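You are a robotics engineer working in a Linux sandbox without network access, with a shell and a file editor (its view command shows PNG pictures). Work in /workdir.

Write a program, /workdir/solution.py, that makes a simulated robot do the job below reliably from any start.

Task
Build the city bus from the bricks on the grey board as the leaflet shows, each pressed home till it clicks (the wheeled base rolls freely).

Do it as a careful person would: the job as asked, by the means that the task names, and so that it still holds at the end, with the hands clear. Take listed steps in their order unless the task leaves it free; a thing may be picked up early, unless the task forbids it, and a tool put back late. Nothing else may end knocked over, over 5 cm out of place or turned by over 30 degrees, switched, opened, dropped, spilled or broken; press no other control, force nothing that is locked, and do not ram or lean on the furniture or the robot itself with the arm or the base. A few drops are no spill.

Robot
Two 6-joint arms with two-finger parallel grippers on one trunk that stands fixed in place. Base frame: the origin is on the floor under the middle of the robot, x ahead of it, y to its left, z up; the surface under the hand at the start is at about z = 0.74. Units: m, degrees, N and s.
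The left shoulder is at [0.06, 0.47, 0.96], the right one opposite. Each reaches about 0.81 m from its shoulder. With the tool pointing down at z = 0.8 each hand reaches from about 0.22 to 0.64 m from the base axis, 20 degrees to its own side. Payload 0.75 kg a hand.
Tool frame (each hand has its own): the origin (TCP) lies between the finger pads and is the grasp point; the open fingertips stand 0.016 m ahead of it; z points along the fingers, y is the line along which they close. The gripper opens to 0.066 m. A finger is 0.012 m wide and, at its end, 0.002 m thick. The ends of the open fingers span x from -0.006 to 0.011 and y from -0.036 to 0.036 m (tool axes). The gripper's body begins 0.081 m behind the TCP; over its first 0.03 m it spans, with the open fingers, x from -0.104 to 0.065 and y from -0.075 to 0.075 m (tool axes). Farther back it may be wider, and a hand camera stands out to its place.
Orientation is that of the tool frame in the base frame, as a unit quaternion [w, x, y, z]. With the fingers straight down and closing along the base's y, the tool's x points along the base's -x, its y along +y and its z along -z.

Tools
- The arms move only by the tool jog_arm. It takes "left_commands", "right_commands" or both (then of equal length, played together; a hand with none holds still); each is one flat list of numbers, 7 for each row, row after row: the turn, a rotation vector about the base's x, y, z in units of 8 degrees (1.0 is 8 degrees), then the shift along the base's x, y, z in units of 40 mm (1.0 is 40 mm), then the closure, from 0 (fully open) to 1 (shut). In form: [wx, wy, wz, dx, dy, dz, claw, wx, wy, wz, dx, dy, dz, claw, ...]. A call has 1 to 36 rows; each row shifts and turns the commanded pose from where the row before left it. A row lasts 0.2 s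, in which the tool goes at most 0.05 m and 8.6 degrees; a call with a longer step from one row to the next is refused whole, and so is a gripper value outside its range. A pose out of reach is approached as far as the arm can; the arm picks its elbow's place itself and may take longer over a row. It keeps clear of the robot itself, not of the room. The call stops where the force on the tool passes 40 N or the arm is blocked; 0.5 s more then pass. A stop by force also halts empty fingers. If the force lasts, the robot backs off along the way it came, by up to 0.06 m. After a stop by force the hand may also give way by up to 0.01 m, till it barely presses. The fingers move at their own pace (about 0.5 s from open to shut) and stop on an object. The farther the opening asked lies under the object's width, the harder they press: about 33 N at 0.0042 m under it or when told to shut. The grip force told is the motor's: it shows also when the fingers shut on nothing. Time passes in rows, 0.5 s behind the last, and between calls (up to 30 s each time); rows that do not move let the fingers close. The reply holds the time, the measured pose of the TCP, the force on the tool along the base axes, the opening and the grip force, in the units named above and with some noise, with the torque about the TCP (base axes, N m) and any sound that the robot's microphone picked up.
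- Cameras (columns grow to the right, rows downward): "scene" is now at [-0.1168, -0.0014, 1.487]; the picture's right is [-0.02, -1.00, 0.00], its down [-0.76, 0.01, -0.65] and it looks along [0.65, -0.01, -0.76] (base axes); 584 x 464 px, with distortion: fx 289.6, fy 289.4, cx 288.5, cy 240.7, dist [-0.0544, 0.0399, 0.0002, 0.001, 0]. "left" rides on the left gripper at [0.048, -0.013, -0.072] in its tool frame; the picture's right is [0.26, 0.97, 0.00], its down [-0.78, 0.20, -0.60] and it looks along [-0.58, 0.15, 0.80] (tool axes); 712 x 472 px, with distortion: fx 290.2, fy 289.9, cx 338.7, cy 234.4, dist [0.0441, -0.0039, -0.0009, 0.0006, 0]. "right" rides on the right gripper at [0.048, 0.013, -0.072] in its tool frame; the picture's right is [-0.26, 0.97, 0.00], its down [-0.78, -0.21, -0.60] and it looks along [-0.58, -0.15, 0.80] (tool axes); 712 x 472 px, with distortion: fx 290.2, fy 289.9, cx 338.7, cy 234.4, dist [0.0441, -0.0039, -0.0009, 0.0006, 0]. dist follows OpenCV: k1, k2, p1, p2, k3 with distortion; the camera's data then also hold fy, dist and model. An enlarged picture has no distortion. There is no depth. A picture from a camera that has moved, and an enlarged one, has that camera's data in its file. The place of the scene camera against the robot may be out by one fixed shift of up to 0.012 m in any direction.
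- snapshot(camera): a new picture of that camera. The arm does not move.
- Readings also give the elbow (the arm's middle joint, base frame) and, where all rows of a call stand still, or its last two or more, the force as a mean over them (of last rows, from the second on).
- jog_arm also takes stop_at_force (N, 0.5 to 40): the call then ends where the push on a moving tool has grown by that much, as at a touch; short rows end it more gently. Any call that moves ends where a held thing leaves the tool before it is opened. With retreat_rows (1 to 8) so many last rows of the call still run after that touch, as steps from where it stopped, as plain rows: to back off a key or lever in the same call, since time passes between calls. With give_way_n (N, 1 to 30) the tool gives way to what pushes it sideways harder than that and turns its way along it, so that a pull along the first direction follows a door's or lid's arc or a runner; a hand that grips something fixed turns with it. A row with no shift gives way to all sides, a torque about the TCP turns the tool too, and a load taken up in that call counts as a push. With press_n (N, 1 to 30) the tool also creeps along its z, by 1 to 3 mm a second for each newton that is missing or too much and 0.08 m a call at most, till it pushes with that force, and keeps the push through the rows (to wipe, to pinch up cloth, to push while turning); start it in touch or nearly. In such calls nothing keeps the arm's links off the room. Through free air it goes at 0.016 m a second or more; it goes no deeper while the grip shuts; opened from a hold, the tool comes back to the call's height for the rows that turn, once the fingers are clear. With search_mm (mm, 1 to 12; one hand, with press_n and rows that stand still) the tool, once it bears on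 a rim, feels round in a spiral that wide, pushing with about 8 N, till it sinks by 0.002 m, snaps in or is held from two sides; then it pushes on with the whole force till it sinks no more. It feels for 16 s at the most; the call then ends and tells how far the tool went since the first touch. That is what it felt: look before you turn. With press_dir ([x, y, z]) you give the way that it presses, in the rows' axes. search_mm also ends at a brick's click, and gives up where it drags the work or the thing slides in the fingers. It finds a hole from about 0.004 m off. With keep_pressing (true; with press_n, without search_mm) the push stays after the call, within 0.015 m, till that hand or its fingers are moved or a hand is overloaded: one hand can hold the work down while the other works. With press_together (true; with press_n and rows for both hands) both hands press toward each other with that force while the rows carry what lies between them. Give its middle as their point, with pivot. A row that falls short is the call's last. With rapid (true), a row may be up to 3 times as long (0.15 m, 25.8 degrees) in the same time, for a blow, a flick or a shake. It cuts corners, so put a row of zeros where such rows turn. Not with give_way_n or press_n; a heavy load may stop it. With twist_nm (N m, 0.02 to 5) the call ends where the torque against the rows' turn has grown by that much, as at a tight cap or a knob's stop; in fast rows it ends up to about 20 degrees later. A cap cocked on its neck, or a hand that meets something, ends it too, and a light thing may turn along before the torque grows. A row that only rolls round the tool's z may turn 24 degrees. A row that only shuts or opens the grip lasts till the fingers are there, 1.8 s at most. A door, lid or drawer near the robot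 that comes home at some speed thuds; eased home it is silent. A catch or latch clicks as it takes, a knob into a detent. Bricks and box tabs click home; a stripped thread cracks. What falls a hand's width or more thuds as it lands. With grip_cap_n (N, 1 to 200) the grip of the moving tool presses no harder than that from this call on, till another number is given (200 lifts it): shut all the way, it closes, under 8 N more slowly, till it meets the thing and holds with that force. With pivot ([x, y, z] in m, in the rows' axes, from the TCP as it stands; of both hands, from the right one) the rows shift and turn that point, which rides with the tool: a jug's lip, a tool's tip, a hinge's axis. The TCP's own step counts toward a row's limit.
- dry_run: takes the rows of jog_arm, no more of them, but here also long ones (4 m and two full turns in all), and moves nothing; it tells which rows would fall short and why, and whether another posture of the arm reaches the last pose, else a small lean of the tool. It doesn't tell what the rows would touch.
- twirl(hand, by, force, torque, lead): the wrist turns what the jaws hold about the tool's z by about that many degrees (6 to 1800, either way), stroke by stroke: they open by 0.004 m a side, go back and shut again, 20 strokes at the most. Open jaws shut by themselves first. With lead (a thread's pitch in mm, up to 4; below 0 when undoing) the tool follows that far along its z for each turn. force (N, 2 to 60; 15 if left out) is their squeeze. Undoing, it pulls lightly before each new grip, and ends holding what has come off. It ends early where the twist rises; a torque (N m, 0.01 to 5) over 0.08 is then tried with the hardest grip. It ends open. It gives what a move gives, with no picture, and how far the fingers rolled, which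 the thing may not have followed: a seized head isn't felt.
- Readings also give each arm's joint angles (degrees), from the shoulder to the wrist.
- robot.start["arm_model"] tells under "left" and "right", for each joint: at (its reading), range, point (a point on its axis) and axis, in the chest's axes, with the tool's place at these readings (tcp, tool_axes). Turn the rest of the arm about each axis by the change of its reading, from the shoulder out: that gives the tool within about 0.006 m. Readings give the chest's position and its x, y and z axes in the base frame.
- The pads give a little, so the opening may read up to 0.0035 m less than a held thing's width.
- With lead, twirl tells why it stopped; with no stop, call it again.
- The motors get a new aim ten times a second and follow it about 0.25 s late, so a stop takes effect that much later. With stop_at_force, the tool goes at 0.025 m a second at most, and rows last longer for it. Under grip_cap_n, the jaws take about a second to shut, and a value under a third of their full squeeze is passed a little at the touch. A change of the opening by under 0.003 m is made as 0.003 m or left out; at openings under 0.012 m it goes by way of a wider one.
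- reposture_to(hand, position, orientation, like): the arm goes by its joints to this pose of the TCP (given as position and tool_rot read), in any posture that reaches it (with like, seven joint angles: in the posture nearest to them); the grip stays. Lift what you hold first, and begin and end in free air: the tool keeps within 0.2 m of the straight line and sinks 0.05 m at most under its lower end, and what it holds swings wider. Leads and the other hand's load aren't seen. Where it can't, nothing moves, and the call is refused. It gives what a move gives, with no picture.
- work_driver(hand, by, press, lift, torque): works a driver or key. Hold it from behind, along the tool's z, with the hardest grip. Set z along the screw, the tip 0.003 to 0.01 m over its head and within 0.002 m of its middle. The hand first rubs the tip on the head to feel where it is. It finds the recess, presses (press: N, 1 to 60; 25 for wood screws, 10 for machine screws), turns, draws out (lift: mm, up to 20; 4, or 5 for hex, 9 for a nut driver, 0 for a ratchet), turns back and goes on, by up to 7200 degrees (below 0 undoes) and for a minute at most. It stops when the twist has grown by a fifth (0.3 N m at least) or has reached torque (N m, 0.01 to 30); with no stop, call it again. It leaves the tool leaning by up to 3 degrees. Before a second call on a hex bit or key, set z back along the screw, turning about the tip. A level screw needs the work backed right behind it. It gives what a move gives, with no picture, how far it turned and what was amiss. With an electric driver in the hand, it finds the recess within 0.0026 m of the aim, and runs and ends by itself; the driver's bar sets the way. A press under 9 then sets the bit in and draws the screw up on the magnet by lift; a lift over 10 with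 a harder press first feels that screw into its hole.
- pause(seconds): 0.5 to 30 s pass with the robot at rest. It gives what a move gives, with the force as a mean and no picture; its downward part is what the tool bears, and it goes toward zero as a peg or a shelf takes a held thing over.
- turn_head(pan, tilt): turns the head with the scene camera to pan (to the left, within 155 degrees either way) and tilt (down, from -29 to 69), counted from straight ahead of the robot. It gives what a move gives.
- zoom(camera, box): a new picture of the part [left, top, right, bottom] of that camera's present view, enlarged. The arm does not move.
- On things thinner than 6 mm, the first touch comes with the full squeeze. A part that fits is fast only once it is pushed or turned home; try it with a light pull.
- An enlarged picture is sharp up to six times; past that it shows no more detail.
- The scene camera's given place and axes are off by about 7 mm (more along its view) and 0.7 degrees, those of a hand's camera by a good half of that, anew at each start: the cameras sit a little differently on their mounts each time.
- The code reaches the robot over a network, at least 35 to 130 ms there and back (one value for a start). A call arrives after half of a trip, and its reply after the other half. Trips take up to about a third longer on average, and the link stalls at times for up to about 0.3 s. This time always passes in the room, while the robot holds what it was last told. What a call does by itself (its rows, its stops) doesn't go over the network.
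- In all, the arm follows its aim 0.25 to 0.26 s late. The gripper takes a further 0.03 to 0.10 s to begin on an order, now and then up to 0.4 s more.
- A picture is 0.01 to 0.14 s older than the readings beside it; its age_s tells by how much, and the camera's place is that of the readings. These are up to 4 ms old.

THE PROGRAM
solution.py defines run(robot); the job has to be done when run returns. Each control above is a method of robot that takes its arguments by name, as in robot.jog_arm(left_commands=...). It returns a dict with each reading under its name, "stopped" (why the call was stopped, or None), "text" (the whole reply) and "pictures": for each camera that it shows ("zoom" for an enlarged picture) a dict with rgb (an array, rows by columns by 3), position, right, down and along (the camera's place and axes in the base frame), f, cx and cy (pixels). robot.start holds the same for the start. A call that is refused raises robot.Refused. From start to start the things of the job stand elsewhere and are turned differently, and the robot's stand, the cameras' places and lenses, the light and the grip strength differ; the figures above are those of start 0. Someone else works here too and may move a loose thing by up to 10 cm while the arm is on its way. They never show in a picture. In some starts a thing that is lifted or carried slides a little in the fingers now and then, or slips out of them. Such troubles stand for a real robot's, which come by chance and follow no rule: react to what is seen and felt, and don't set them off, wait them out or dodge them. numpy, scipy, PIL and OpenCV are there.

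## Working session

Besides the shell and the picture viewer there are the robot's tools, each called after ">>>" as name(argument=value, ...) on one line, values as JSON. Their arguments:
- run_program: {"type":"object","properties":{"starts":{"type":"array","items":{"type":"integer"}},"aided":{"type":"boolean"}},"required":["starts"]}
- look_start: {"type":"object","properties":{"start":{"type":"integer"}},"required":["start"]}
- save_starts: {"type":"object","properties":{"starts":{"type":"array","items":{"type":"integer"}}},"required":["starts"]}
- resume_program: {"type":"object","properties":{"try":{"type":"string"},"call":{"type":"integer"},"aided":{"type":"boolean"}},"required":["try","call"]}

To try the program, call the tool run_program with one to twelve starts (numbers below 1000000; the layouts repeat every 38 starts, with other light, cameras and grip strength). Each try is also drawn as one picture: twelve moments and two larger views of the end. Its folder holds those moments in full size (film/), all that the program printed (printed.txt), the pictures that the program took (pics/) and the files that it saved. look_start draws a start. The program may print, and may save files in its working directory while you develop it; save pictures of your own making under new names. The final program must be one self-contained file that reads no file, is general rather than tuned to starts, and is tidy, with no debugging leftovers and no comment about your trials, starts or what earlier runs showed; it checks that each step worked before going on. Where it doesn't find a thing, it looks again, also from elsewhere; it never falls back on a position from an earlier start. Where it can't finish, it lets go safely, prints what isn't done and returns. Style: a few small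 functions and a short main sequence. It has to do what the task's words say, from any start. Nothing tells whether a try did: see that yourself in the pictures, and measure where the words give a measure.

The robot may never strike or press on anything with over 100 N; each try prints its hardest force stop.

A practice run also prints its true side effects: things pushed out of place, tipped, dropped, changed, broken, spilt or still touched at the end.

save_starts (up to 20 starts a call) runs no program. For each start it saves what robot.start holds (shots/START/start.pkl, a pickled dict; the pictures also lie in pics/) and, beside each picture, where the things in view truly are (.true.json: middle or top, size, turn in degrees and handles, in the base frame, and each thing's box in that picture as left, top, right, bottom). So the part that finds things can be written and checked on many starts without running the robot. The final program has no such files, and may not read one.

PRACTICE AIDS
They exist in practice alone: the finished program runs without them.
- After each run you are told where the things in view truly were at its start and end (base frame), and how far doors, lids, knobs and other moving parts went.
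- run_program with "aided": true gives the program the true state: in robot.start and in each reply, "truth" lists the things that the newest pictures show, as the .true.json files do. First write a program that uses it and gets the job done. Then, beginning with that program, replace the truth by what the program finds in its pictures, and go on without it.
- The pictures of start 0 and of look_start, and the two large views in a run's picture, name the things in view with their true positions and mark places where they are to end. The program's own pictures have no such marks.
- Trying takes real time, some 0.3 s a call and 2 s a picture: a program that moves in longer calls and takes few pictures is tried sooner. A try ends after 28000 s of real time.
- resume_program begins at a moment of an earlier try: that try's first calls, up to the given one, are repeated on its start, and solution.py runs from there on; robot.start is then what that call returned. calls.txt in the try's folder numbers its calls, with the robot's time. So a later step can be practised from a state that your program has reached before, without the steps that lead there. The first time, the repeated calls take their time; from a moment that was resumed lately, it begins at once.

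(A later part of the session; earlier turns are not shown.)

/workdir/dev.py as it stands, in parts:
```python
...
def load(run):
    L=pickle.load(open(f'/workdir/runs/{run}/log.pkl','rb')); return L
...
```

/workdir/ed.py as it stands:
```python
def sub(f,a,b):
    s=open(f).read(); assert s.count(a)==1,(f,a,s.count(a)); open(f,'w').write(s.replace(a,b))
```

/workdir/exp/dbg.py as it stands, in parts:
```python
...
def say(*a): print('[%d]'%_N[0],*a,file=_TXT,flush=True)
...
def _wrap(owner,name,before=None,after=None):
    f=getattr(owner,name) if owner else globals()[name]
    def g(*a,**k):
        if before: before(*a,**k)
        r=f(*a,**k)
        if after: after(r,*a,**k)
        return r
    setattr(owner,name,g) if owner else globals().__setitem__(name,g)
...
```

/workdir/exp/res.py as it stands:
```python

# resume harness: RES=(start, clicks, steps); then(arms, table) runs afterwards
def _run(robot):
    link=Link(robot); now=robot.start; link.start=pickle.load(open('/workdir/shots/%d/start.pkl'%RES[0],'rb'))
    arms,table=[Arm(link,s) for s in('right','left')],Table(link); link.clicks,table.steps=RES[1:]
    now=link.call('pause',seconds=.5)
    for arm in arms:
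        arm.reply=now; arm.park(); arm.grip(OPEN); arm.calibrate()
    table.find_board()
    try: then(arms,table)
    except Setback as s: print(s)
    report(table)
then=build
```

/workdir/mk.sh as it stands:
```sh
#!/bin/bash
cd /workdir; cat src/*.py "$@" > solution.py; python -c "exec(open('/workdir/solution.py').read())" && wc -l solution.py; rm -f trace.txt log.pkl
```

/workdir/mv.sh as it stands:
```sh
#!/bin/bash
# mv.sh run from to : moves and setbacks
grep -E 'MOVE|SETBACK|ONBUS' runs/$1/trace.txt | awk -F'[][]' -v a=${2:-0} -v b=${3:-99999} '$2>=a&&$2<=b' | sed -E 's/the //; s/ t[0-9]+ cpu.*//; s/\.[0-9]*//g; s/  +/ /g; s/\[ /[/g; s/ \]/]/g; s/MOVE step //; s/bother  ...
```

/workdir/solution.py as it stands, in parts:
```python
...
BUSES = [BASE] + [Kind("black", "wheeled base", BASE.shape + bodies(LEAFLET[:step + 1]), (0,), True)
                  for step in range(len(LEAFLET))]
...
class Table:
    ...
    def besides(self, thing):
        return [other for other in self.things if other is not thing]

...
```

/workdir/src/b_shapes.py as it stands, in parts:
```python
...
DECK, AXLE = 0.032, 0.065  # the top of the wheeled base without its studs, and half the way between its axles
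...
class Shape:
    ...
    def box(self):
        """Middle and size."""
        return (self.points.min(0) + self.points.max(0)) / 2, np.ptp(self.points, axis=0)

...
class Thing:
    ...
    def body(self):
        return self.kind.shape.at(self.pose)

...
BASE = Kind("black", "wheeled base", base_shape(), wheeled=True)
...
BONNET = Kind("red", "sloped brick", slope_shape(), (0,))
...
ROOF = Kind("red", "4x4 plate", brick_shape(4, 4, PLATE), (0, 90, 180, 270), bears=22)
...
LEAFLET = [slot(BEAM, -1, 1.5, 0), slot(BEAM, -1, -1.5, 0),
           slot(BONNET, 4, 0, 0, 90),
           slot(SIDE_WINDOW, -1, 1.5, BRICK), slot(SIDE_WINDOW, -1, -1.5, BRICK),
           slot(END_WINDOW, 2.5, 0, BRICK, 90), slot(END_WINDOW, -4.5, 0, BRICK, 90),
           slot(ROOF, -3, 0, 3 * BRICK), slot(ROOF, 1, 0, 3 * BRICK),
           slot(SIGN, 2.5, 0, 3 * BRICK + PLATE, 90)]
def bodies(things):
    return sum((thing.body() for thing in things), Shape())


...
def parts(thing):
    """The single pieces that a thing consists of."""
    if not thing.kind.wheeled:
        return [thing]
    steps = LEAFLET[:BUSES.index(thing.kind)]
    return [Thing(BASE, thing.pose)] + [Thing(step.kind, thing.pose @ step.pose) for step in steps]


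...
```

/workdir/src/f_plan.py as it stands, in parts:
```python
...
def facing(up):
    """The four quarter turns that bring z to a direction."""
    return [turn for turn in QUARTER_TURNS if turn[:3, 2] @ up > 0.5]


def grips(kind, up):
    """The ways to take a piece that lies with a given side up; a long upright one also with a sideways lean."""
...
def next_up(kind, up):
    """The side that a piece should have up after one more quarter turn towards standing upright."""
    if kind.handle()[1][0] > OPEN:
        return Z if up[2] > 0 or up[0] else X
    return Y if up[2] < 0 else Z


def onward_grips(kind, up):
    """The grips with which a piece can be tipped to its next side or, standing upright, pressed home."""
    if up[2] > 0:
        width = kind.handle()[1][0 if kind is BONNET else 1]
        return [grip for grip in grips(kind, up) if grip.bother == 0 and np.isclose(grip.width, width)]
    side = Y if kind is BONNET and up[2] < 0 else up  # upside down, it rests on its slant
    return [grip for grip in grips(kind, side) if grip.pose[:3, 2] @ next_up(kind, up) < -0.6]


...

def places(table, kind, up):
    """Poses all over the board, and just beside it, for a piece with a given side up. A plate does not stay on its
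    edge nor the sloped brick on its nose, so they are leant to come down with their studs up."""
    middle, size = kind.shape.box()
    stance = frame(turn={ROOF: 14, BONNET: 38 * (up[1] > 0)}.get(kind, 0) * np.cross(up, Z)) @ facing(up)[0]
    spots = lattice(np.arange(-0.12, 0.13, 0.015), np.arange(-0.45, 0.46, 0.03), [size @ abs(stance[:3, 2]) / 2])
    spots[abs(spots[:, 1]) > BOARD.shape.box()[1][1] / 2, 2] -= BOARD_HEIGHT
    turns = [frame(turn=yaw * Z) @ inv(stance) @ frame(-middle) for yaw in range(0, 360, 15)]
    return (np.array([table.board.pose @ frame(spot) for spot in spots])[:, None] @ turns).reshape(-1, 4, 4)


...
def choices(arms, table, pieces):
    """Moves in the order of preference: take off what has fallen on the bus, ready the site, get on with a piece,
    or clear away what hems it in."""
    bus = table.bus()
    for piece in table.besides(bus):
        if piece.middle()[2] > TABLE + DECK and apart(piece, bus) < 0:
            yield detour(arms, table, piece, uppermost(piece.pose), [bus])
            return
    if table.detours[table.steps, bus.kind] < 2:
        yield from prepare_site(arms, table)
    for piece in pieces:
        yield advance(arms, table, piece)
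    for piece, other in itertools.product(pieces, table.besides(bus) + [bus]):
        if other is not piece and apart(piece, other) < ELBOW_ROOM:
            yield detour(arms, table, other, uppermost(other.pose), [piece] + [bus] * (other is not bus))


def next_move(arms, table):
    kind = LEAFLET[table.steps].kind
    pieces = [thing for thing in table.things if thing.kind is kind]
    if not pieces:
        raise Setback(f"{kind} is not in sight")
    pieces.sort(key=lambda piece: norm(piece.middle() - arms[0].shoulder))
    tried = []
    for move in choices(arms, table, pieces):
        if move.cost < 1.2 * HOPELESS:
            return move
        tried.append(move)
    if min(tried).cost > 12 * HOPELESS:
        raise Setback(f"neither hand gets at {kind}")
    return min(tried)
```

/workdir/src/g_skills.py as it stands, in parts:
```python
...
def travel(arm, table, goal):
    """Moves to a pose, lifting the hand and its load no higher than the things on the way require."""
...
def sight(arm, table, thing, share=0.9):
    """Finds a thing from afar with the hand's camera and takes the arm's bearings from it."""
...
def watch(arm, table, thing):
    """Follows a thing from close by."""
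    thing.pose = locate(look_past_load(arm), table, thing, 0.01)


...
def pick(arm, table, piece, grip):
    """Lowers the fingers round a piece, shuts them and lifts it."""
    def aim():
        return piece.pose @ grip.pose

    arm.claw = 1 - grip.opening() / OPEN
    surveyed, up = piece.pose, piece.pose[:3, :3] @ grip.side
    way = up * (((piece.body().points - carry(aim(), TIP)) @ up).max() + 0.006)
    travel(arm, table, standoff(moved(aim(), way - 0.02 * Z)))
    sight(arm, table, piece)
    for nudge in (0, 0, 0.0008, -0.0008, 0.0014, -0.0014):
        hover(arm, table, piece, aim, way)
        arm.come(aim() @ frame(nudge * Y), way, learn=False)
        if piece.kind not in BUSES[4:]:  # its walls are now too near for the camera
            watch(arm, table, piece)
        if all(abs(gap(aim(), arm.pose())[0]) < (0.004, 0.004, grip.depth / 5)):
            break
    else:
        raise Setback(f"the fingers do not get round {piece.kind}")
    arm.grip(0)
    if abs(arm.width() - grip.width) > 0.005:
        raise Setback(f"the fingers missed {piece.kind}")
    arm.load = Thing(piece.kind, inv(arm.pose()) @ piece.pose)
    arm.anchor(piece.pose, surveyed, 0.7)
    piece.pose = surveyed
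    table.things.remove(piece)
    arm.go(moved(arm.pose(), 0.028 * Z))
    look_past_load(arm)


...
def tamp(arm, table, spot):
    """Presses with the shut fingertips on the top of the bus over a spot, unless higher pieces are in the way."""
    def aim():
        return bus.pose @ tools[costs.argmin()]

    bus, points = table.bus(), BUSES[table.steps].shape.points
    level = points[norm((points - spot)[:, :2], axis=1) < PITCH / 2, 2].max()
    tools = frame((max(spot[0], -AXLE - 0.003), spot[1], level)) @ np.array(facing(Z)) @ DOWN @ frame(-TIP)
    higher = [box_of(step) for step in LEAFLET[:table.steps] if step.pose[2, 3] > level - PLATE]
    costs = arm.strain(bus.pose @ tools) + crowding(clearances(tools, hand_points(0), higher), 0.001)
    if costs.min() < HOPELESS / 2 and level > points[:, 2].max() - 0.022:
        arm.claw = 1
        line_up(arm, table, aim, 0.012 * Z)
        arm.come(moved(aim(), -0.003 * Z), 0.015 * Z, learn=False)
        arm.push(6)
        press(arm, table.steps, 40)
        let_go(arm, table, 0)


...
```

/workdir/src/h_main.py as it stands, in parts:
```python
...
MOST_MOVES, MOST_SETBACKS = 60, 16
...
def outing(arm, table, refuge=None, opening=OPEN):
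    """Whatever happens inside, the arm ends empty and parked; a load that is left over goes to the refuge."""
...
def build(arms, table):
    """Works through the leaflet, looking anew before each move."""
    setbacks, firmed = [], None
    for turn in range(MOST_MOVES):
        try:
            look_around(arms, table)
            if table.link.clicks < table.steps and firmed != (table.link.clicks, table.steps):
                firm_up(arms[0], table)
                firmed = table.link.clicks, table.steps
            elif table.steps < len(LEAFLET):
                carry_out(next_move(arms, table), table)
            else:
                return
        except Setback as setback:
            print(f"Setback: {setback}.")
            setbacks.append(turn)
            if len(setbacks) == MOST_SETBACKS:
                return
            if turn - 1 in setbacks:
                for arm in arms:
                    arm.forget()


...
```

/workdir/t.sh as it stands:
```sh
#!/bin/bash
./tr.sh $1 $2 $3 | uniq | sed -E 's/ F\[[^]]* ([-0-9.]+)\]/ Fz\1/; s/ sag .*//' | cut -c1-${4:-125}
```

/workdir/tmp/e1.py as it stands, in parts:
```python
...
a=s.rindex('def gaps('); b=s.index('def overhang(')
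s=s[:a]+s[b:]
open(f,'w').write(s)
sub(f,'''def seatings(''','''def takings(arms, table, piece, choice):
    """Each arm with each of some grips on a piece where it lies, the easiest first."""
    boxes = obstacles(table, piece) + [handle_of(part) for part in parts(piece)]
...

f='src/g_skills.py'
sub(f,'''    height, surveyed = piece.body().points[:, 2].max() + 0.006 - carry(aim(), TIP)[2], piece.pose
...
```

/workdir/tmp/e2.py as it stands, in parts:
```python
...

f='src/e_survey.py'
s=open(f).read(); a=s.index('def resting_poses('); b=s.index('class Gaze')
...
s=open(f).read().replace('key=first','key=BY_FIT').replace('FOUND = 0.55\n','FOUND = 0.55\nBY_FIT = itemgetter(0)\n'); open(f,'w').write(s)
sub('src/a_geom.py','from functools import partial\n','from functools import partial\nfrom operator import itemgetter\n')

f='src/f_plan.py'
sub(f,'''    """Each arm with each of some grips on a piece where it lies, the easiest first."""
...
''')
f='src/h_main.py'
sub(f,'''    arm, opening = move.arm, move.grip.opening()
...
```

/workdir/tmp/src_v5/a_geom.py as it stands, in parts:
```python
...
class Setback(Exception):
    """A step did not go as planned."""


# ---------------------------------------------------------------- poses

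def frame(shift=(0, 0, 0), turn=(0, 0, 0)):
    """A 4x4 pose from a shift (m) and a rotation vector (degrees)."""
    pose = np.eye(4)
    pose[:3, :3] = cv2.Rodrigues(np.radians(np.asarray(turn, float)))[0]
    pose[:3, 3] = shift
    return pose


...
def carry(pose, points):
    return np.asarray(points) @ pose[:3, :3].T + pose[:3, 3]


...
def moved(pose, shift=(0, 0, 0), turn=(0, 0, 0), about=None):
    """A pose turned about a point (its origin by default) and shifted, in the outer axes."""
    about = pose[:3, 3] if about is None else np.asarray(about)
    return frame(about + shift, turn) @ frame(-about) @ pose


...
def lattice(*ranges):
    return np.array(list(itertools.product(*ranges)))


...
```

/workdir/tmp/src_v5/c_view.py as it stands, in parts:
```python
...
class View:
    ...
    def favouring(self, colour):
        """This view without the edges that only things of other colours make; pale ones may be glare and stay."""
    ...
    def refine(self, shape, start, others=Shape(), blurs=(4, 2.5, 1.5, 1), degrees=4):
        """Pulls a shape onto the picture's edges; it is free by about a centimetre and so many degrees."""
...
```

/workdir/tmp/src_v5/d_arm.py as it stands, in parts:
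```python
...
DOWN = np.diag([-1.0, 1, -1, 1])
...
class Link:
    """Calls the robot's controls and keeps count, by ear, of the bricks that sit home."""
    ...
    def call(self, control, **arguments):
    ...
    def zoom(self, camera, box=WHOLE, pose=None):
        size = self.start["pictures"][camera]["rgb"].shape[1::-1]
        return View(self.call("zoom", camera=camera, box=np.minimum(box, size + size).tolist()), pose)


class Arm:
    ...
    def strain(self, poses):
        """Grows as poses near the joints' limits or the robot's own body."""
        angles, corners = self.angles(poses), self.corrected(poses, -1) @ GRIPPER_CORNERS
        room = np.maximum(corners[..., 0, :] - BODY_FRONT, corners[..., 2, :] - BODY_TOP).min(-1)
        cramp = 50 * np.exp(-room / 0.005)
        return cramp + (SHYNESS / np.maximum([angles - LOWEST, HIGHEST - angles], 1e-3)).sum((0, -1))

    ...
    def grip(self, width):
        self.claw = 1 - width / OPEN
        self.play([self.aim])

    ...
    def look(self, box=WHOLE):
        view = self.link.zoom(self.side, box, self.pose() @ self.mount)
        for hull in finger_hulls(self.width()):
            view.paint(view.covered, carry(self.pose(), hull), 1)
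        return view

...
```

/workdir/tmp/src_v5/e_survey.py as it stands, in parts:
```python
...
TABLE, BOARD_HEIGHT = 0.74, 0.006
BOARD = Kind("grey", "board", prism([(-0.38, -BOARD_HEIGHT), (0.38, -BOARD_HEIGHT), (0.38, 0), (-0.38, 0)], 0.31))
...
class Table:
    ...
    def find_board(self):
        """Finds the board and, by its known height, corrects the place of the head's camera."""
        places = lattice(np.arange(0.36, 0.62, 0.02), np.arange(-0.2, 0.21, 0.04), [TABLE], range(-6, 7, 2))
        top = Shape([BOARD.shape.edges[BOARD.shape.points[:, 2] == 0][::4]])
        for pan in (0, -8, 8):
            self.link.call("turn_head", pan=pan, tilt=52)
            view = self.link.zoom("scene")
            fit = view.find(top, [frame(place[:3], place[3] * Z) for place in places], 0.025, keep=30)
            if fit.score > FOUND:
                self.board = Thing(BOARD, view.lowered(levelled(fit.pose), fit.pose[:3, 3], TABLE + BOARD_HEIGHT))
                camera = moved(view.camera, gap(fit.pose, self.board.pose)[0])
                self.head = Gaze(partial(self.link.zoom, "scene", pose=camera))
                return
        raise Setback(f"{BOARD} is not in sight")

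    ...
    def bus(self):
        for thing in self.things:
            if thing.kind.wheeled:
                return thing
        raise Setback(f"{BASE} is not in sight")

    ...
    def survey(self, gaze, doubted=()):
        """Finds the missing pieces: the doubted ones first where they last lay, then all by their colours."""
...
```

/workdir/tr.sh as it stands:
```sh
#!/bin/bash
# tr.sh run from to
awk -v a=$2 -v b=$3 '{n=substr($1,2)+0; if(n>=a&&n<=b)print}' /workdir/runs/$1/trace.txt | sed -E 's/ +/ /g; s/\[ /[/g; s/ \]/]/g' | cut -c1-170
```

```bash
cd /workdir && python - <<'E'
from ed import sub
f='src/f_plan.py'
sub(f,'''    side = Y if kind is BONNET and up[2] < 0 else up  # upside down, it rests on its slant
    return [grip for grip in grips(kind, side) if grip.pose[:3, 2] @ next_up(kind, up) < -0.6]
''','''    if up[2] < 0 and kind is BONNET:
        return [grip for grip in grips(kind, Y) if grip.bother < 1]
    return [grip for grip in grips(kind, up) if grip.pose[:3, 2] @ next_up(kind, up) < -0.6]
''')
sub(f,'''def places(table, kind, up):
    """Poses all over the board, and just beside it, for a piece with a given side up. A plate does not stay on its
    edge nor the sloped brick on its nose, so they are leant to come down with their studs up."""
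    middle, size = kind.shape.box()
    stance = frame(turn={ROOF: 14, BONNET: 38 * (up[1] > 0)}.get(kind, 0) * np.cross(up, Z)) @ facing(up)[0]
    spots = lattice(np.arange(-0.12, 0.13, 0.015), np.arange(-0.45, 0.46, 0.03), [size @ abs(stance[:3, 2]) / 2])
    spots[abs(spots[:, 1]) > BOARD.shape.box()[1][1] / 2, 2] -= BOARD_HEIGHT
    turns = [frame(turn=yaw * Z) @ inv(stance) @ frame(-middle) for yaw in range(0, 360, 15)]
''','''def stance(kind, up):
    """A piece's pose when it is set down with a given side up. The sloped brick rests on its slant and not on its
    studs; on its nose it is leant, as is a plate on its edge, to come down upright."""
    lean = 14 * np.cross(up, Z) if kind is ROOF else 39 * X * (kind is BONNET and up @ (Y - Z) > 0)
    pose = inv(frame(kind.shape.box()[0], lean) @ facing(up)[0])
    return moved(pose, -carry(pose, kind.shape.points)[:, 2].min() * Z)


def places(table, kind, up):
    """Poses all over the board, and just beside it, for a piece with a given side up."""
    spots = lattice(np.arange(-0.12, 0.13, 0.015), np.arange(-0.45, 0.46, 0.03), [0])
    spots[abs(spots[:, 1]) > BOARD.shape.box()[1][1] / 2, 2] -= BOARD_HEIGHT
    turns = [frame(turn=yaw * Z) for yaw in range(0, 360, 15)] @ stance(kind, up)
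''')
E
./mk.sh; python tmp/t47.py 024_start23:356:2 024_start23:385:2 024_start23:443:2 024_start23:600:2
cat > exp/r2.py <<'E'
RES=(20,6,7)
def tr(link):
    link.zoom('scene'); say('TR',[(t['name'][:6],t['centre'],t['tilt']) for t in _TR[0] if t.get('tilt') and t['centre'][2]>.78])
_run2=_run
def _run(robot):
    link=Link(robot); link.start=pickle.load(open('/workdir/shots/20/start.pkl','rb')); tr(link)
    link.call('jog_arm',right_commands=[0,0,0,0,0,.1,1]*12+[0,0,0,0,0,.3,1]*4); tr(link)
    r=link.call('pause',seconds=.5)
    r=link.call('reposture_to',hand='right',position=[.42,-.41,.9],orientation=[0,0,1,0],like=r['right_joint angles'])
    link.call('jog_arm',right_commands=[0,0,0,0,0,-.25,1]*13+[0,0,0,0,0,-.1,1]*2+[0,0,0,0,0,0,0]*4+[0,0,0,0,0,.3,0]*6)
    global RES; RES=(20,6+link.clicks,7)
    _run2(robot)
_wrap(None,'tamp',before=lambda a,t,spot:say('SPOT',spot*1000),after=lambda r,a,t,spot:tr(a.link))
E
./mk.sh exp/dbg.py exp/res.py exp/r2.py
```

```text
1552 solution.py
024_start23:356:2 missing []
  shift r red slop c40 w64 b2.0 -> (array([ 432., -118.]), array([ 0.,  0., -1.])) | flip r red slop c35 w64 b0.5 -> (array([ 415., -118.]), array([0., 1., 0.]))
  site [] | next r red slop c35 w64 b0.5 -> (array([ 415., -118.]), array([0., 1., 0.]))
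024_start23:385:2 missing []
  shift r red slop c40 w64 b0.5 -> (array([ 402., -470.]), array([ 0.,  0., -1.])) | flip r red slop c20036 w64 b0.5 -> (array([ 415., -118.]), array([0., 1., 0.]))
  site [] | next r red slop c61 w64 b0.5 -> (array([ 402., -470.]), array([ 0.,  0., -1.]))
024_start23:443:2 missing []
  shift r red slop c39 w64 b1.5 -> (array([ 431., -120.]), array([ 0.,  0., -1.])) | flip r red slop c20031 w64 b0.5 -> (array([ 415., -118.]), array([0., 1., 0.]))
  site [] | next r red slop c60 w64 b1.5 -> (array([ 431., -120.]), array([ 0.,  0., -1.]))
024_start23:600:2 missing []
  shift r red slop c40 w64 b2.0 -> (array([ 432., -118.]), array([ 0.,  0., -1.])) | flip r red slop c36 w64 b0.5 -> (array([ 415., -118.]), array([0., 1., 0.]))
  site [] | next r red slop c36 w64 b0.5 -> (array([ 415., -118.]), array([0., 1., 0.]))
1640 solution.py
```

>>> resume_program(try="024_start20", call=873, aided=true)

```text
start 20: the program ran to its end; ended at 5894 s after 1017 calls; force stops 8, the hardest at 49 N; side effects: bus is still touched; bus is still touched; bus is still touched; picture: runs/026_start20/film.png
truly, at the start (base frame, m): black wheeled base middle [0.634, -0.265, 0.764], turned 103.0 degrees; blue one-by-eight brick middle [0.362, -0.231, 0.752], turned 95.0 degrees; blue one-by-eight brick middle [0.47, 0.239, 0.758], turned 21.0 degrees; red two-by-four sloped brick middle [0.458, -0.138, 0.758], turned 179.0 degrees; yellow one-by-four window frame middle [0.523, -0.317, 0.767], turned -90.0 degrees; yellow one-by-four window frame middle [0.625, 0.201, 0.767], turned -173.0 degrees; white one-by-four window frame middle [0.637, 0.271, 0.767], turned 117.0 degrees; white one-by-four window frame middle [0.577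, 0.45, 0.761], turned 82.0 degrees; red four-by-four building plate middle [0.524, 0.332, 0.751], turned 51.0 degrees; red four-by-four building plate middle [0.4, -0.359, 0.75], turned 52.0 degrees; yellow one-by-two brick middle [0.398, 0.426, 0.755], turned 100.0 degrees; building board middle [0.535, 0.03, 0.743], turned -90.0 degrees; toy wheel middle [0.58, -0.21, 0.76], turned to -0.0 degrees (shut 0.0, open 360.0); toy wheel middle [0.659, -0.193, 0.76], turned to -0.0 degrees (shut 0.0, open 360.0); toy wheel middle [0.609, -0.337, 0.76], turned to -0.0 degrees (shut 0.0, open 360.0)
truly, at the end (base frame, m): black wheeled base middle [0.329, -0.471, 0.975], turned -173.0 degrees; blue one-by-eight brick middle [0.342, -0.498, 0.999], turned 7.0 degrees; blue one-by-eight brick middle [0.334, -0.451, 1.007], turned -173.0 degrees; red two-by-four sloped brick middle [0.262, -0.483, 0.98], turned -173.0 degrees; yellow one-by-four window frame middle [0.333, -0.501, 1.028], turned -173.0 degrees; yellow one-by-four window frame middle [0.326, -0.457, 1.035], turned 7.0 degrees; white one-by-four window frame middle [0.277, -0.487, 1.014], turned -80.0 degrees; white one-by-four window frame middle [0.383, -0.474, 1.047], turned -81.0 degrees; red four-by-four building plate middle [0.524, 0.332, 0.751], turned 51.0 degrees; red four-by-four building plate middle [0.415, -0.411, 0.745], turned 4.0 degrees; yellow one-by-two brick middle [0.398, 0.426, 0.755], turned 100.0 degrees; toy wheel middle [0.385, -0.424, 0.996], turned to 968.9 degrees (shut 0.0, open 360.0); toy wheel middle [0.262, -0.438, 0.959], turned to 626.9 degrees (shut 0.0, open 360.0)
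truly, parts that move: toy wheel turns from 0 (shut) to 360 (open) degrees: -0 at the start, -0 to 1.5 on the way, 1.5 at the end; toy wheel turns from 0 (shut) to 360 (open) degrees: -0 at the start, -1.1 to -0 on the way, -1.1 at the end; toy wheel turns from 0 (shut) to 360 (open) degrees: -0 at the start, -0.3 to -0 on the way, -0.3 at the end; toy wheel turns from 0 (shut) to 360 (open) degrees: -0 at the start, -0.3 to -0 on the way, -0.3 at the end; toy wheel turns from 0 (shut) to 360 (open) degrees: -0.3 at the start, -0.3 to -0.3 on the way, -0.3 at the end; toy wheel turns from 0 (shut) to 360 (open) degrees: 0.9 at the start, 0.9 to 0.9 on the way, 0.9 at the end; toy wheel turns from 0 (shut) to 360 (open) degrees: -0.4 at the start, -0.4 to -0.4 on the way, -0.4 at the end; toy wheel turns from 0 (shut) to 360 (open) degrees: 0.9 at the start, 0.9 to 0.9 on the way, 0.9 at the end
Setback: the right arm was stopped: stopped in row 8 (right hand): the force on the tool passed its limit at 46 N (the readings are from after the stop); the commanded pose is now the measured one.
Setback: the right arm was stopped: stopped in row 9 (right hand): the force on the tool passed its limit at 49 N (the readings are from after the stop); the commanded pose is now the measured one.
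Setback: the black wheeled base has shifted in the fingers.
Setback: the black wheeled base is not in sight.
Setback: the black wheeled base is not in sight.
Setback: the black wheeled base is not in sight.
Setback: the black wheeled base is not in sight.
Setback: the black wheeled base is not in sight.
Setback: the black wheeled base is not in sight.
Setback: the left arm was stopped: stopped in row 2 (left hand): the force on the tool passed its limit at 40 N (the readings are from after the stop); the commanded pose is now the measured one.
Setback: the black wheeled base is not in sight.
Setback: the black wheeled base is not in sight.
Setback: the black wheeled base is not in sight.
Setback: the black wheeled base is not in sight.
Setback: the black wheeled base is not in sight.
Setback: the black wheeled base is not in sight.
Not done: the red 4x4 plate is not on the bus; the red 4x4 plate is not on the bus; the yellow 1x2 brick is not on the bus; 1 of the pieces on the bus did not click home; the bus is not seen standing as built.
calls 1017 real 21657 cpu 14475
```

```bash
cd /workdir; cat exp/lim2.py; grep -E 'SPOT|TR |!!|MOVE|SETBACK' runs/026_start20/trace.txt | sed -E 's/stopped in.*one//; s/  +/ /g; s/ w[0-9.]+$//' | cut -c1-150 | head -70
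```

```text
MOST_SETBACKS=13
MOST_MOVES=52
[1] TR [('yellow', [0.55, -0.214, 0.819], 2), ('red fo', [0.545, -0.254, 0.845], 1)]
[2] !! jog_arm None click, pop
[3] TR [('yellow', [0.548, -0.214, 0.819], 2), ('red fo', [0.542, -0.256, 0.916], 2)]
[24] SPOT [-72. 0. 51.2]
[38] !! jog_arm 
[38] SETBACK the right arm was stopped: 
[42] TR [('yellow', [0.549, -0.215, 0.819], 1)]
[42] SPOT [-72. -15.9 51.2]
[61] !! jog_arm 
[61] SETBACK the right arm was stopped: 
[65] TR [('yellow', [0.547, -0.213, 0.819], 1)]
[65] SPOT [-72. 15.9 51.2]
[76] !! jog_arm None click
[80] TR [('yellow', [0.52, -0.088, 0.819], 1)]
[91] MOVE step 7 right the black wheeled base cost 30 at [497.2 -80.4 745.8][ 0. -0. 103.] to [ 493. -237.6 746. ][ -0. -0. 119.3] w64 bother 0.5 t174
[104] !! jog_arm 
[104] SETBACK the right arm was stopped: 
[112] MOVE step 7 right the black wheeled base cost 34 at [490.8 -51.3 745.8][ 0. -0. 103.] to [ 493. -237.6 746. ][ -0. -0. 119.3] w64 bother 1.0 t18
[123] !! jog_arm 
[123] SETBACK the right arm was stopped: 
[130] MOVE step 7 right the black wheeled base cost 36 at [481.6 -11.6 745.8][ 0. -0. 102.8] to [ 493. -237.6 746. ][ -0. -0. 119.3] w64 bother 3.0 t1
[142] SETBACK the black wheeled base has shifted in the fingers
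[146] SETBACK the right arm falls short of its aim
[148] !! jog_arm None pop
[149] !! jog_arm 
[149] SETBACK the right arm was stopped: 
[217] SETBACK the black wheeled base is not in sight
[284] SETBACK the black wheeled base is not in sight
[347] SETBACK the black wheeled base is not in sight
[413] SETBACK the black wheeled base is not in sight
[478] SETBACK the black wheeled base is not in sight
[545] SETBACK the black wheeled base is not in sight
[600] !! jog_arm 
[600] SETBACK the left arm was stopped: 
[602] !! reposture_to stopped (left hand): the force on the tool passed its limit at 40 N (the readings are from after the stop); the commanded pose i
[603] !! jog_arm 
[603] SETBACK the left arm was stopped: 
[670] SETBACK the black wheeled base is not in sight
[738] SETBACK the black wheeled base is not in sight
[807] SETBACK the black wheeled base is not in sight
[877] SETBACK the black wheeled base is not in sight
[948] SETBACK the black wheeled base is not in sight
[1017] SETBACK the black wheeled base is not in sight
```

```bash
cd /workdir; python - <<'E'
from ed import sub
sub('src/a_geom.py','''    """A step did not go as planned."""
''','''    """A step did not go as planned."""
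    weight = 1


class Lost(Setback):
    """A thing was looked for from all sides in vain."""
    weight = 7

    def __str__(self):
        return f"{self.args[0]} is not in sight"
''')
sub('src/e_survey.py','raise Setback(f"{BOARD} is not in sight")','raise Lost(BOARD)')
sub('src/e_survey.py','raise Setback(f"{BASE} is not in sight")','raise Lost(BASE)')
sub('src/f_plan.py','raise Setback(f"{kind} is not in sight")','raise Lost(kind)')
sub('src/h_main.py','setbacks, firmed = [], None','setbacks, firmed = {}, None')
sub('src/h_main.py','''            setbacks.append(turn)
            if len(setbacks) == MOST_SETBACKS:
''','''            setbacks[turn] = setback.weight
            if sum(setbacks.values()) >= MOST_SETBACKS:
''')
sub('src/g_skills.py','frame((max(spot[0], -AXLE - 0.003), spot[1], level))','frame((*spot[:2], level))')
sub('src/g_skills.py','and level > points[:, 2].max() - 0.022:','and level > points[:, 2].max() - 0.022 and abs(spot[0]) < AXLE:')
sub('src/g_skills.py','''    """Presses with the shut fingertips on the top of the bus over a spot, unless higher pieces are in the way."""
''','''    """Presses with the shut fingertips on the top of the bus over a spot, unless higher pieces are in the way or
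    the bus would rear."""
''')
E
./t.sh 026_start20 91 150 120 | head -64
```

```text
[91] fit black 0.66/663 [0. 0.1 -0.1][0. -0. -0.]
[91] fit black 0.75/917 [-0. -0. -0.][-0. 0. -0.]
[91] fit black 0.75/917 [-0. -0. -0.][-0. -0. -0.]
[91] survey missing [] clicks 7 steps 7
[91] MOVE step 7 right the black wheeled base cost 30 at [497.2 -80.4 745.8][0. -0. 103.] to [493. -237.6 746.][-0. -0. 
[91] pick
[92] GO [-0.8 -0.5 0.7] [0.4 -0.1 0.5] Fz-3.4 w65.5
[93] fit black 0.62/428 [0.4 3. 3.3][0.7 -1.6 -0.7]
[93] anchor [6.4 -7.2 -1.5] [-0.8 0.7 2.3] q [38. -31. 31. 9. 85. 116.]
[94] go [-0.3 -0.5 1.6] [0. -0.4 0.1] Fz2.6 w65.5
[95] fit black 0.67/600 [0.2 0. 0.2][0.4 -1.1 -0.2]
[96] GO [0.7 -1.1 3.3] [0.2 -0.5 0.2] Fz3.3 w65.5
[97] go [-0.5 -0.3 -0.7] [0. 0. 0.3] Fz1.8 w65.5
[98] fit black 0.65/550 [-0.1 -0. 0.2][0. 0.1 -0.1]
[99] GO [1.5 -1.1 3.9] [0.2 -0.2 0.1] Fz4.5 w65.7
[100] go [1. -0.3 4.6] [0. -0.4 0.1] Fz3. w65.5
[101] fit black 0.65/561 [0.3 -0.1 -0.][-0.1 -0.1 0.1]
[102] go [-0.1 -0.9 1.1] [0.3 -0.1 -0.1] Fz-0.3 w65.5
[103] fit black 0.63/521 [-0.3 -0.1 -0.2][0. 0. 0.]
[104] !! jog_arm stopped in row 8 (right hand): the force on the tool passed its limit at 46 N (the readings are from af
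[104] SETBACK the right arm was stopped: stopped in row 8 (right hand): the force on the tool passed its limit at 46 N (
[104] withdraw
[106] GO [1.6 -1. 8.8] [0.1 -1.4 0.1] Fz-1.7 w65.5
[112] fit black 0.65/660 [0. 0.1 -0.1][0. -0. -0.]
[112] fit black 0.75/916 [-0. -0.1 -0.][-0. 0. 0.]
[112] fit black 0.75/916 [-0. -0.1 -0.][-0. 0. -0.]
[112] survey missing [] clicks 7 steps 7
[112] MOVE step 7 right the black wheeled base cost 34 at [490.8 -51.3 745.8][0. -0. 103.] to [493. -237.6 746.][-0. -0.
[112] pick
[113] GO [0.3 -0.3 1.2] [-0.1 -0.2 -0.2] Fz-3.3 w65.5
[114] fit black 0.66/344 [0.3 -0.1 1.9][0.4 -0.8 0.]
[114] anchor [5.2 -6. -3.3] [-1.1 0.7 2.3] q [37. -34. 36. 19. 78. -66.]
[115] go [1. -0.8 1.2] [-0.2 -0.3 0.1] Fz2.7 w65.5
[116] fit black 0.67/434 [-0.2 0.2 -0.2][0.1 -0.3 -0.3]
[117] go [-1.2 -0.7 -3.9] [-0.2 0.3 -0.2] Fz2. w65.5
[118] fit black 0.66/422 [-0.2 -0.4 -0.2][-0. -0.1 -0.1]
[119] go [0.9 -0.6 1.7] [-0. -0.2 -0.] Fz3. w65.5
[120] fit black 0.66/420 [0. 0.3 0.2][-0. 0.2 0.1]
[121] go [0.6 -0.5 2.6] [0.1 0. 0.1] Fz4.1 w65.5
[122] fit black 0.65/410 [0.1 0. -0.2][0.1 -0.1 -0.]
[123] !! jog_arm stopped in row 9 (right hand): the force on the tool passed its limit at 49 N (the readings are from af
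[123] SETBACK the right arm was stopped: stopped in row 9 (right hand): the force on the tool passed its limit at 49 N (
[123] withdraw
[124] GO [-1.5 5.8 24.8] [-1.3 -2.6 0.8] Fz2.7 w65.5
[130] fit black 0.45/210 [0. 0.1 -0.2][-0. 0. 0.]
[130] fit black 0.65/652 [0. 0.1 -0.][0. -0. -0.]
[130] fit black 0.75/914 [-0. -0.1 -0.][-0. 0. -0.]
[130] survey missing [] clicks 7 steps 7
[130] MOVE step 7 right the black wheeled base cost 36 at [481.6 -11.6 745.8][0. -0. 102.8] to [493. -237.6 746.][-0. -0
[130] pick
[131] GO [-0.5 -0.6 -1.8] [-0.1 -0.2 -0.2] Fz-0.3 w65.5
[132] fit black 0.65/477 [10.3 4.1 4.4][0.9 -1.9 -2.5]
[132] anchor [4.6 -5.3 -4.] [-0.8 0.1 2.5] q [35. -32. 44. 40. 66. 100.]
[133] go [-1. 0.4 -2.] [0. 0.2 0.2] Fz3.6 w65.5
[134] fit black 0.65/543 [0.4 0.2 -0.6][0.7 -1. -0.1]
[135] go [0.1 -1.2 -2.7] [-0.2 0.2 0.1] Fz3.2 w65.5
[136] fit black 0.63/503 [-0.1 0.1 -0.][0. 0. 0.]
[137] go [-1. 0.3 1.5] [-0.3 0. -0.1] Fz3.4 w65.5
[138] fit black 0.65/552 [0.1 -0. -0.][-0. -0. -0.1]
[139] GO [0.9 -0.2 0.9] [0. -0.2 0.3] Fz5.8 w65.5
[140] grip 0 Fz7.1 w60.7 21.9
[140] anchor [4.4 -5.1 -3.6] [-1.7 0.1 2.6] q [39. -19. 43. 47. 54. 94.]
[141] go [-2.2 -0.4 -6.8] [0.1 0.6 0.] Fz-8.9 w60.7
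[142] fit black 0.14/-160 [2.1 9.2 0.3][-4.7 -1.2 -0.1]
```

```bash
cd /workdir && for r in runs/0{19,20,23,24}_*; do grep -A60 -E 'MOVE step [1-9] .*black' $r/trace.txt | grep -E 'MOVE.*black|SETBACK' | sed -E 's/\.[0-9]*//g; s/  +/ /g' | cut -c1-120 | sed "s|^|${r:5} |"; done | head -20
cat > exp/r3.py <<'E'

def lean(arm,table):
    bus=table.bus(); arm.claw=0
    tool=min(bus.pose@frame((-.016,0,0))@facing(Z)@frame((-0.0,0,0.15))@DOWN,key=lambda t:arm.strain(t)+100*abs(t[:3,1]@bus.pose[:3,0]))
    travel(arm,table,tool); sight(arm,table,bus); view=arm.look(); out=[]
    for i in (3,4,5,6):
        P=parts(bus); me=P.pop(i+1); rest=bodies([Thing(BASE,np.eye(4))]+[s for s in LEAFLET[:7] if s is not LEAFLET[i]])
        b=view.refine(rest,bus.pose,me.body()).pose; f=view.favouring(me.kind.colour).refine(me.kind.shape,me.pose,bodies(P))
        out.append((carry(inv(b)@f.pose,.0426*Z)-carry(LEAFLET[i].pose,.0426*Z))[:2]*1000)
    say('LEAN',np.round(out,2).tolist(),'clicks',arm.link.clicks); tr(arm.link)
def then(arms,table):
    table.survey(table.head); arm=arms[0]
    with outing(arm,table):
        lean(arm,table)
        for spot in [(0,-.024,0),(-.032,-.024,0),(-.016,-.024,0),(0,.024,0),(-.032,.024,0)]:
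            tamp(arm,table,np.array(spot)); lean(arm,table); arm.link.clicks=6
E
./mk.sh exp/dbg.py exp/res.py exp/r2.py exp/r3.py
```

```text
019_start13 [432] MOVE step 2 right the black wheeled base cost 38 at [ 485 -308 745][ -0 -0 167] to [ 465 -287 746][ -0 -0 105] w64
019_start14 [214] MOVE step 1 right the black wheeled base cost 33 at [ 541 -259 745][ -0 -0 106] to [435 -19 746 ][ 0 -0 0] w64 bot
019_start14 [489] MOVE step 1 right the black wheeled base cost 48 at [443 -18 745][ 0 -0 -0] to [ 542 -258 746 ][ -0 -0 105] w64 bo
023_start25 [1085] MOVE step 9 right the black wheeled base cost 40 at [ 564 -244 745][ 0 -0 89] to [ 422 -241 746 ][ -0 -0 -90] w64
023_start25 [1091] SETBACK the black wheeled base is not where it was
023_start25 [1112] MOVE step 9 right the black wheeled base cost 73 at [ 372 -239 743][ 3 -3 -90 ] to [ 437 -241 746 ][ -0 0 104] w6
024_start20 [1234] MOVE step 8 right the black wheeled base cost 46 at [398 6 745][ -0 -0 120] to [ 476 -235 746 ][ -0 0 118] w64 bo
024_start20 [1243] SETBACK the right arm was stopped: stopped in row 8 (right hand): the force on the tool passed its limit at 51 N 
024_start20 [1251] MOVE step 8 right the black wheeled base cost 32 at [365 50 746][ -5 -3 120] to [ 476 -235 746 ][ -0 0 118] w64 b
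024_start20 [1258] SETBACK the right arm was stopped: stopped in row 8 (right hand): the force on the tool passed its limit at 46 N 
024_start20 [1265] MOVE step 8 right the black wheeled base cost 36 at [348 81 746][ -5 -3 120] to [ 476 -235 746 ][ -0 0 118] w64 b
024_start20 [1288] SETBACK the black wheeled base is not where it was
1666 solution.py
```

>>> resume_program(try="024_start20", call=873, aided=true)

```text
start 20: the program ran to its end; ended at 2053 s after 132 calls; force stops 3, the hardest at 42 N; side effects: none; picture: runs/027_start20/film.png
truly, at the start (base frame, m): black wheeled base middle [0.634, -0.265, 0.764], turned 103.0 degrees; blue one-by-eight brick middle [0.362, -0.231, 0.752], turned 95.0 degrees; blue one-by-eight brick middle [0.47, 0.239, 0.758], turned 21.0 degrees; red two-by-four sloped brick middle [0.458, -0.138, 0.758], turned 179.0 degrees; yellow one-by-four window frame middle [0.523, -0.317, 0.767], turned -90.0 degrees; yellow one-by-four window frame middle [0.625, 0.201, 0.767], turned -173.0 degrees; white one-by-four window frame middle [0.637, 0.271, 0.767], turned 117.0 degrees; white one-by-four window frame middle [0.577, 0.45, 0.761], turned 82.0 degrees; red four-by-four building plate middle [0.524, 0.332, 0.751], turned 51.0 degrees; red four-by-four building plate middle [0.4, -0.359, 0.75], turned 52.0 degrees; yellow one-by-two brick middle [0.398, 0.426, 0.755], turned 100.0 degrees; building board middle [0.535, 0.03, 0.743], turned -90.0 degrees; toy wheel middle [0.58, -0.21, 0.76], turned to -0.0 degrees (shut 0.0, open 360.0); toy wheel middle [0.659, -0.193, 0.76], turned to -0.0 degrees (shut 0.0, open 360.0); toy wheel middle [0.609, -0.337, 0.76], turned to -0.0 degrees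 (shut 0.0, open 360.0)
truly, at the end (base frame, m): black wheeled base middle [0.52, -0.213, 0.764], turned 119.0 degrees; blue one-by-eight brick middle [0.507, -0.239, 0.79], turned -61.0 degrees; blue one-by-eight brick middle [0.548, -0.215, 0.79], turned 119.0 degrees; red two-by-four sloped brick middle [0.488, -0.158, 0.79], turned 119.0 degrees; yellow one-by-four window frame middle [0.507, -0.239, 0.818], turned 120.0 degrees; yellow one-by-four window frame middle [0.549, -0.215, 0.819], turned -61.0 degrees; white one-by-four window frame middle [0.5, -0.178, 0.819], turned -151.0 degrees; white one-by-four window frame middle [0.555, -0.276, 0.819], turned -151.0 degrees; red four-by-four building plate middle [0.524, 0.332, 0.751], turned 51.0 degrees; red four-by-four building plate middle [0.415, -0.411, 0.745], turned 4.0 degrees; yellow one-by-two brick middle [0.398, 0.426, 0.755], turned 100.0 degrees; toy wheel middle [0.517, -0.29, 0.76], turned to -19.5 degrees (shut 0.0, open 360.0); toy wheel middle [0.453, -0.176, 0.76], turned to -1.2 degrees (shut 0.0, open 360.0)
truly, parts that move: toy wheel turns from 0 (shut) to 360 (open) degrees: -0 at the start, -0 to 1.5 on the way, 1.5 at the end; toy wheel turns from 0 (shut) to 360 (open) degrees: -0 at the start, -1.1 to -0 on the way, -1.1 at the end; toy wheel turns from 0 (shut) to 360 (open) degrees: -0 at the start, -0.3 to -0 on the way, -0.3 at the end; toy wheel turns from 0 (shut) to 360 (open) degrees: -0 at the start, -0.3 to -0 on the way, -0.3 at the end; toy wheel turns from 0 (shut) to 360 (open) degrees: -0.3 at the start, -0.3 to -0.3 on the way, -0.3 at the end; toy wheel turns from 0 (shut) to 360 (open) degrees: 0.9 at the start, 0.9 to 0.9 on the way, 0.9 at the end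; toy wheel turns from 0 (shut) to 360 (open) degrees: -0.4 at the start, -0.4 to -0.4 on the way, -0.4 at the end; toy wheel turns from 0 (shut) to 360 (open) degrees: 0.9 at the start, 0.9 to 0.9 on the way, 0.9 at the end
Not done: the red 4x4 plate is not on the bus; the red 4x4 plate is not on the bus; the yellow 1x2 brick is not on the bus; 1 of the pieces on the bus did not click home.
calls 132 real 1994 cpu 61
```

```bash
cd /workdir; grep -E 'SPOT|TR |!!|LEAN' runs/027_start20/trace.txt | sed -E 's/stopped in.*one//; s/  +/ /g; s/ w[0-9.]+$//' | cut -c1-150; ./t.sh 027_start20 24 70 100 | grep -E 'GO|push' | head -30; ./mv.sh 023_start25 1020
```

```text
[1] TR [('yellow', [0.55, -0.214, 0.819], 2), ('red fo', [0.545, -0.254, 0.845], 1)]
[2] !! jog_arm None click, pop
[3] TR [('yellow', [0.548, -0.214, 0.819], 2), ('red fo', [0.542, -0.256, 0.916], 2)]
[27] LEAN [[-0.2, 0.86], [0.14, -0.99], [-1.54, 0.51], [-0.2, 0.83]] clicks 6
[28] TR [('yellow', [0.548, -0.214, 0.819], 2)]
[28] SPOT [ 0. -24. 0.]
[34] !! jog_arm None click
[39] TR [('yellow', [0.548, -0.214, 0.819], 1)]
[43] LEAN [[-0.07, 0.73], [0.22, -0.95], [-0.32, 0.8], [-0.39, 0.95]] clicks 7
[44] TR [('yellow', [0.548, -0.214, 0.819], 1)]
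[44] SPOT [-32. -24. 0.]
[58] !! jog_arm 
[59] !! jog_arm None pop
[62] TR [('yellow', [0.55, -0.216, 0.819], 3)]
[65] LEAN [[-0.02, 0.04], [0.09, -1.8], [-0.19, 0.45], [0.19, 0.9]] clicks 5
[66] TR [('yellow', [0.55, -0.216, 0.819], 3)]
[66] SPOT [-16. -24. 0.]
[75] !! jog_arm None click
[79] TR []
[83] LEAN [[-0.1, 0.21], [0.31, -0.13], [-0.16, 0.07], [-0.31, 0.29]] clicks 7
[84] TR []
[84] SPOT [ 0. 24. 0.]
[100] !! jog_arm 
[104] TR []
[107] LEAN [[0.0, -0.15], [0.08, -0.09], [-0.34, 0.19], [-0.07, 0.41]] clicks 6
[108] TR []
[108] SPOT [-32. 24. 0.]
[122] !! jog_arm 
[126] TR []
[129] LEAN [[-0.07, -0.14], [0.05, -0.14], [-0.38, 0.25], [0.03, 0.43]] clicks 6
[130] TR []
[25] GO [-0.5 -1.1 -1.7] [-0.1 0.4 0.4] Fz-1.9 w65.9
[30] GO [-1.6 0.4 -2.5] [0. 0.3 -0.1] Fz-2.6 w0.0
[34] GO [0.5 0.9 2.5] [0.1 -0. 0.1] Fz10.9 w0.0
[35] push 6 [-0.4 -0.1 -0.2] Fz13.3 w0.0
[36] push 0 [-0.4 -0.1 0.] Fz3.6 w0.0
[41] GO [0. -0.5 1.6] [-0.2 -0.3 -0.] Fz-3.6 w65.7
[46] GO [-0.1 0.9 -0.1] [0.3 0.3 0.] Fz-2.6 w0.0
[50] GO [0.8 -0.7 3.1] [-0. -0. -0.1] Fz11.9 w0.0
[51] push 6 [0.2 -0.5 -0.1] Fz12.5 w0.0
[52] push 12 [-1.1 0.2 -0.4] Fz15.6 w0.0
[53] push 17 [-0.1 -0.3 -0.2] Fz22.5 w0.0
[54] push 22 [-0.2 -0.4 0.] Fz20.1 w0.0
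[55] push 26 [0.1 0. -0.2] Fz27.4 w0.0
[56] push 30 [0. -0.4 -0.1] Fz31.6 w0.0
[57] push 33 [0.1 -0. -0.1] Fz36. w0.0
[59] push 0 [1. 0.2 0.6] Fz0. w0.0
[63] GO [1.2 -0.4 1.5] [0. -0.1 -0.1] Fz-0.4 w65.9
[67] GO [1.1 -1.2 0.] [-0.1 -0.1 -0.2] Fz-2.7 w0.0
[1029] 9 L yellow 1x2 c31 at [608 338 746][0 0 -126] to [394 -61 746][0 -0 -150] w32 b1
[1056] 9 R yellow 1x2 c18 at [397 -57 746][0 0 -149] to None w16 b0
[1073] SETBACK DROP9
[1085] 9 R black c40 at [564 -244 745][0 -0 89] to [422 -241 746][-0 -0 -90] w64 b0
[1091] SETBACK black is not where it was
[1112] 9 R black c73 at [372 -239 743][3 -3 -90] to [437 -241 746][-0 0 104] w64 b0
[1140] 9 R yellow 1x2 c77 at [570 -139 753][-90 0 -0] to [405 -58 753][-61 -79 79] w23 b0
[1168] 9 R yellow 1x2 c40 at [407 -56 752][-62 -80 79] to [409 -61 746][-0 -0 -90] w32 b2
[1200] 9 R yellow 1x2 c18 at [407 -65 746][0 -0 -88] to None w16 b0
```

```bash
cd /workdir && python - <<'E'
from ed import sub
f='src/f_plan.py'
sub(f,'''    or clear away what hems it in."""
    bus = table.bus()
''','''    or clear away what hems it in. Once the bus has walls, the fingers no longer get at its base."""
    bus = table.bus()
    loose = table.besides(bus) + [bus] * (bus.kind in BUSES[:4])
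''')
sub(f,'    if table.detours[table.steps, bus.kind] < 2:\n','    if bus in loose and table.detours[table.steps, bus.kind] < 2:\n')
sub(f,'itertools.product(pieces, table.besides(bus) + [bus]):','itertools.product(pieces, loose):')
sub('src/g_skills.py','''        if piece.kind not in BUSES[4:]:  # its walls are now too near for the camera
            watch(arm, table, piece)
''','''        watch(arm, table, piece)
''')
E
./mk.sh; awk 'length>120' solution.py; python -m pyflakes solution.py 2>&1 | head; head -30 tmp/t10.py
```

```text
1562 solution.py
python3.13: No module named pyflakes
exec(open('dev.py').read())
K={'black wheeled base':BASE,'blue one-by-eight brick':BEAM,'red two-by-four sloped brick':BONNET,'yellow one-by-four window frame':SIDE_WINDOW,'white one-by-four window frame':END_WINDOW,'red four-by-four building plate':ROOF,'yellow one-by-two brick':SIGN}
class R: pass
ims=[]
for s in map(int,sys.argv[2:]):
    th=json.load(open(f'shots/{s}/pics/000_scene.true.json'))['things']
    for h in('left','right'):
        for t in json.load(open(f'shots/{s}/pics/000_{h}.true.json'))['things']:
            if not any(t['centre']==u['centre'] for u in th): th.append(t)
    R.start=pickle.load(open(f'shots/{s}/start.pkl','rb')); arms=[Arm(R,h) for h in('right','left')]
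    T=Table.__new__(Table); T.steps=0; T.things=[]; T.detours=Counter()
    for t in th:
        if t['name'] in K:
            k=K[t['name']]; P=tpose(t)
            if t['tilt']>45: P=frame(t['centre'],t['yaw']*Z)@frame(turn=90*X)@frame(-k.shape.box()[0])
            elif t['tilt']>2: P[2,3]=.746
            T.things.append(Thing(k,P))
        if 'board' in t['name']: T.board=Thing(BOARD,frame((*t['centre'][:2],.746),(t['yaw']%180-90)*Z))
    im=np.full((300,640,3),255,np.uint8); px=lambda p:(int(320-p[1]*560),int(300-(p[0]-0.2)*560))
    def show(t,fill=True,col=None):
        h=cv2.convexHull(np.int32([px(p) for p in t.body().points])); col=col or {'bla':(0,0,0),'blu':(255,0,0),'red':(0,0,255),'yel':(0,200,255),'whi':(200,100,200),'gre':(220,220,220)}[t.kind.colour[:3]]
        cv2.fillConvexPoly(im,h,col) if fill else cv2.polylines(im,[h],True,col,2)
    for t in [T.board]+T.things: show(t,col=(130,130,130) if t.kind is BASE else None)
    for y in(-.47,.47):
        for r in (.48,.595): cv2.circle(im,px((.06,y)),int(r*560),(0,150,0),1)
    out=[]; t0=time.time()
    for i in range(24):
        if T.steps==10: break
        m=next_move(arms,T); tilt=np.degrees(np.arccos(min(1,-(m.piece.pose@m.grip.pose)[2,2])))
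        out.append('%s%s%s%s:%d'%(m.arm.side[0].upper(),m.piece.kind.colour[:3],'' if m.place is None else '>','t%d'%round(tilt) if tilt>1 else '',m.cost)+('L%d'%round(np.degrees(np.arcsin(abs((m.piece.pose@m.grip.pose)[2,1])))) if abs((m.piece.pose@m.grip.pose)[2,1])>.05 else '')+('b%d'%bb if (bb:=m.arm.angles(m.piece.pose@m.grip.pose)[2])<36 else ''))
```

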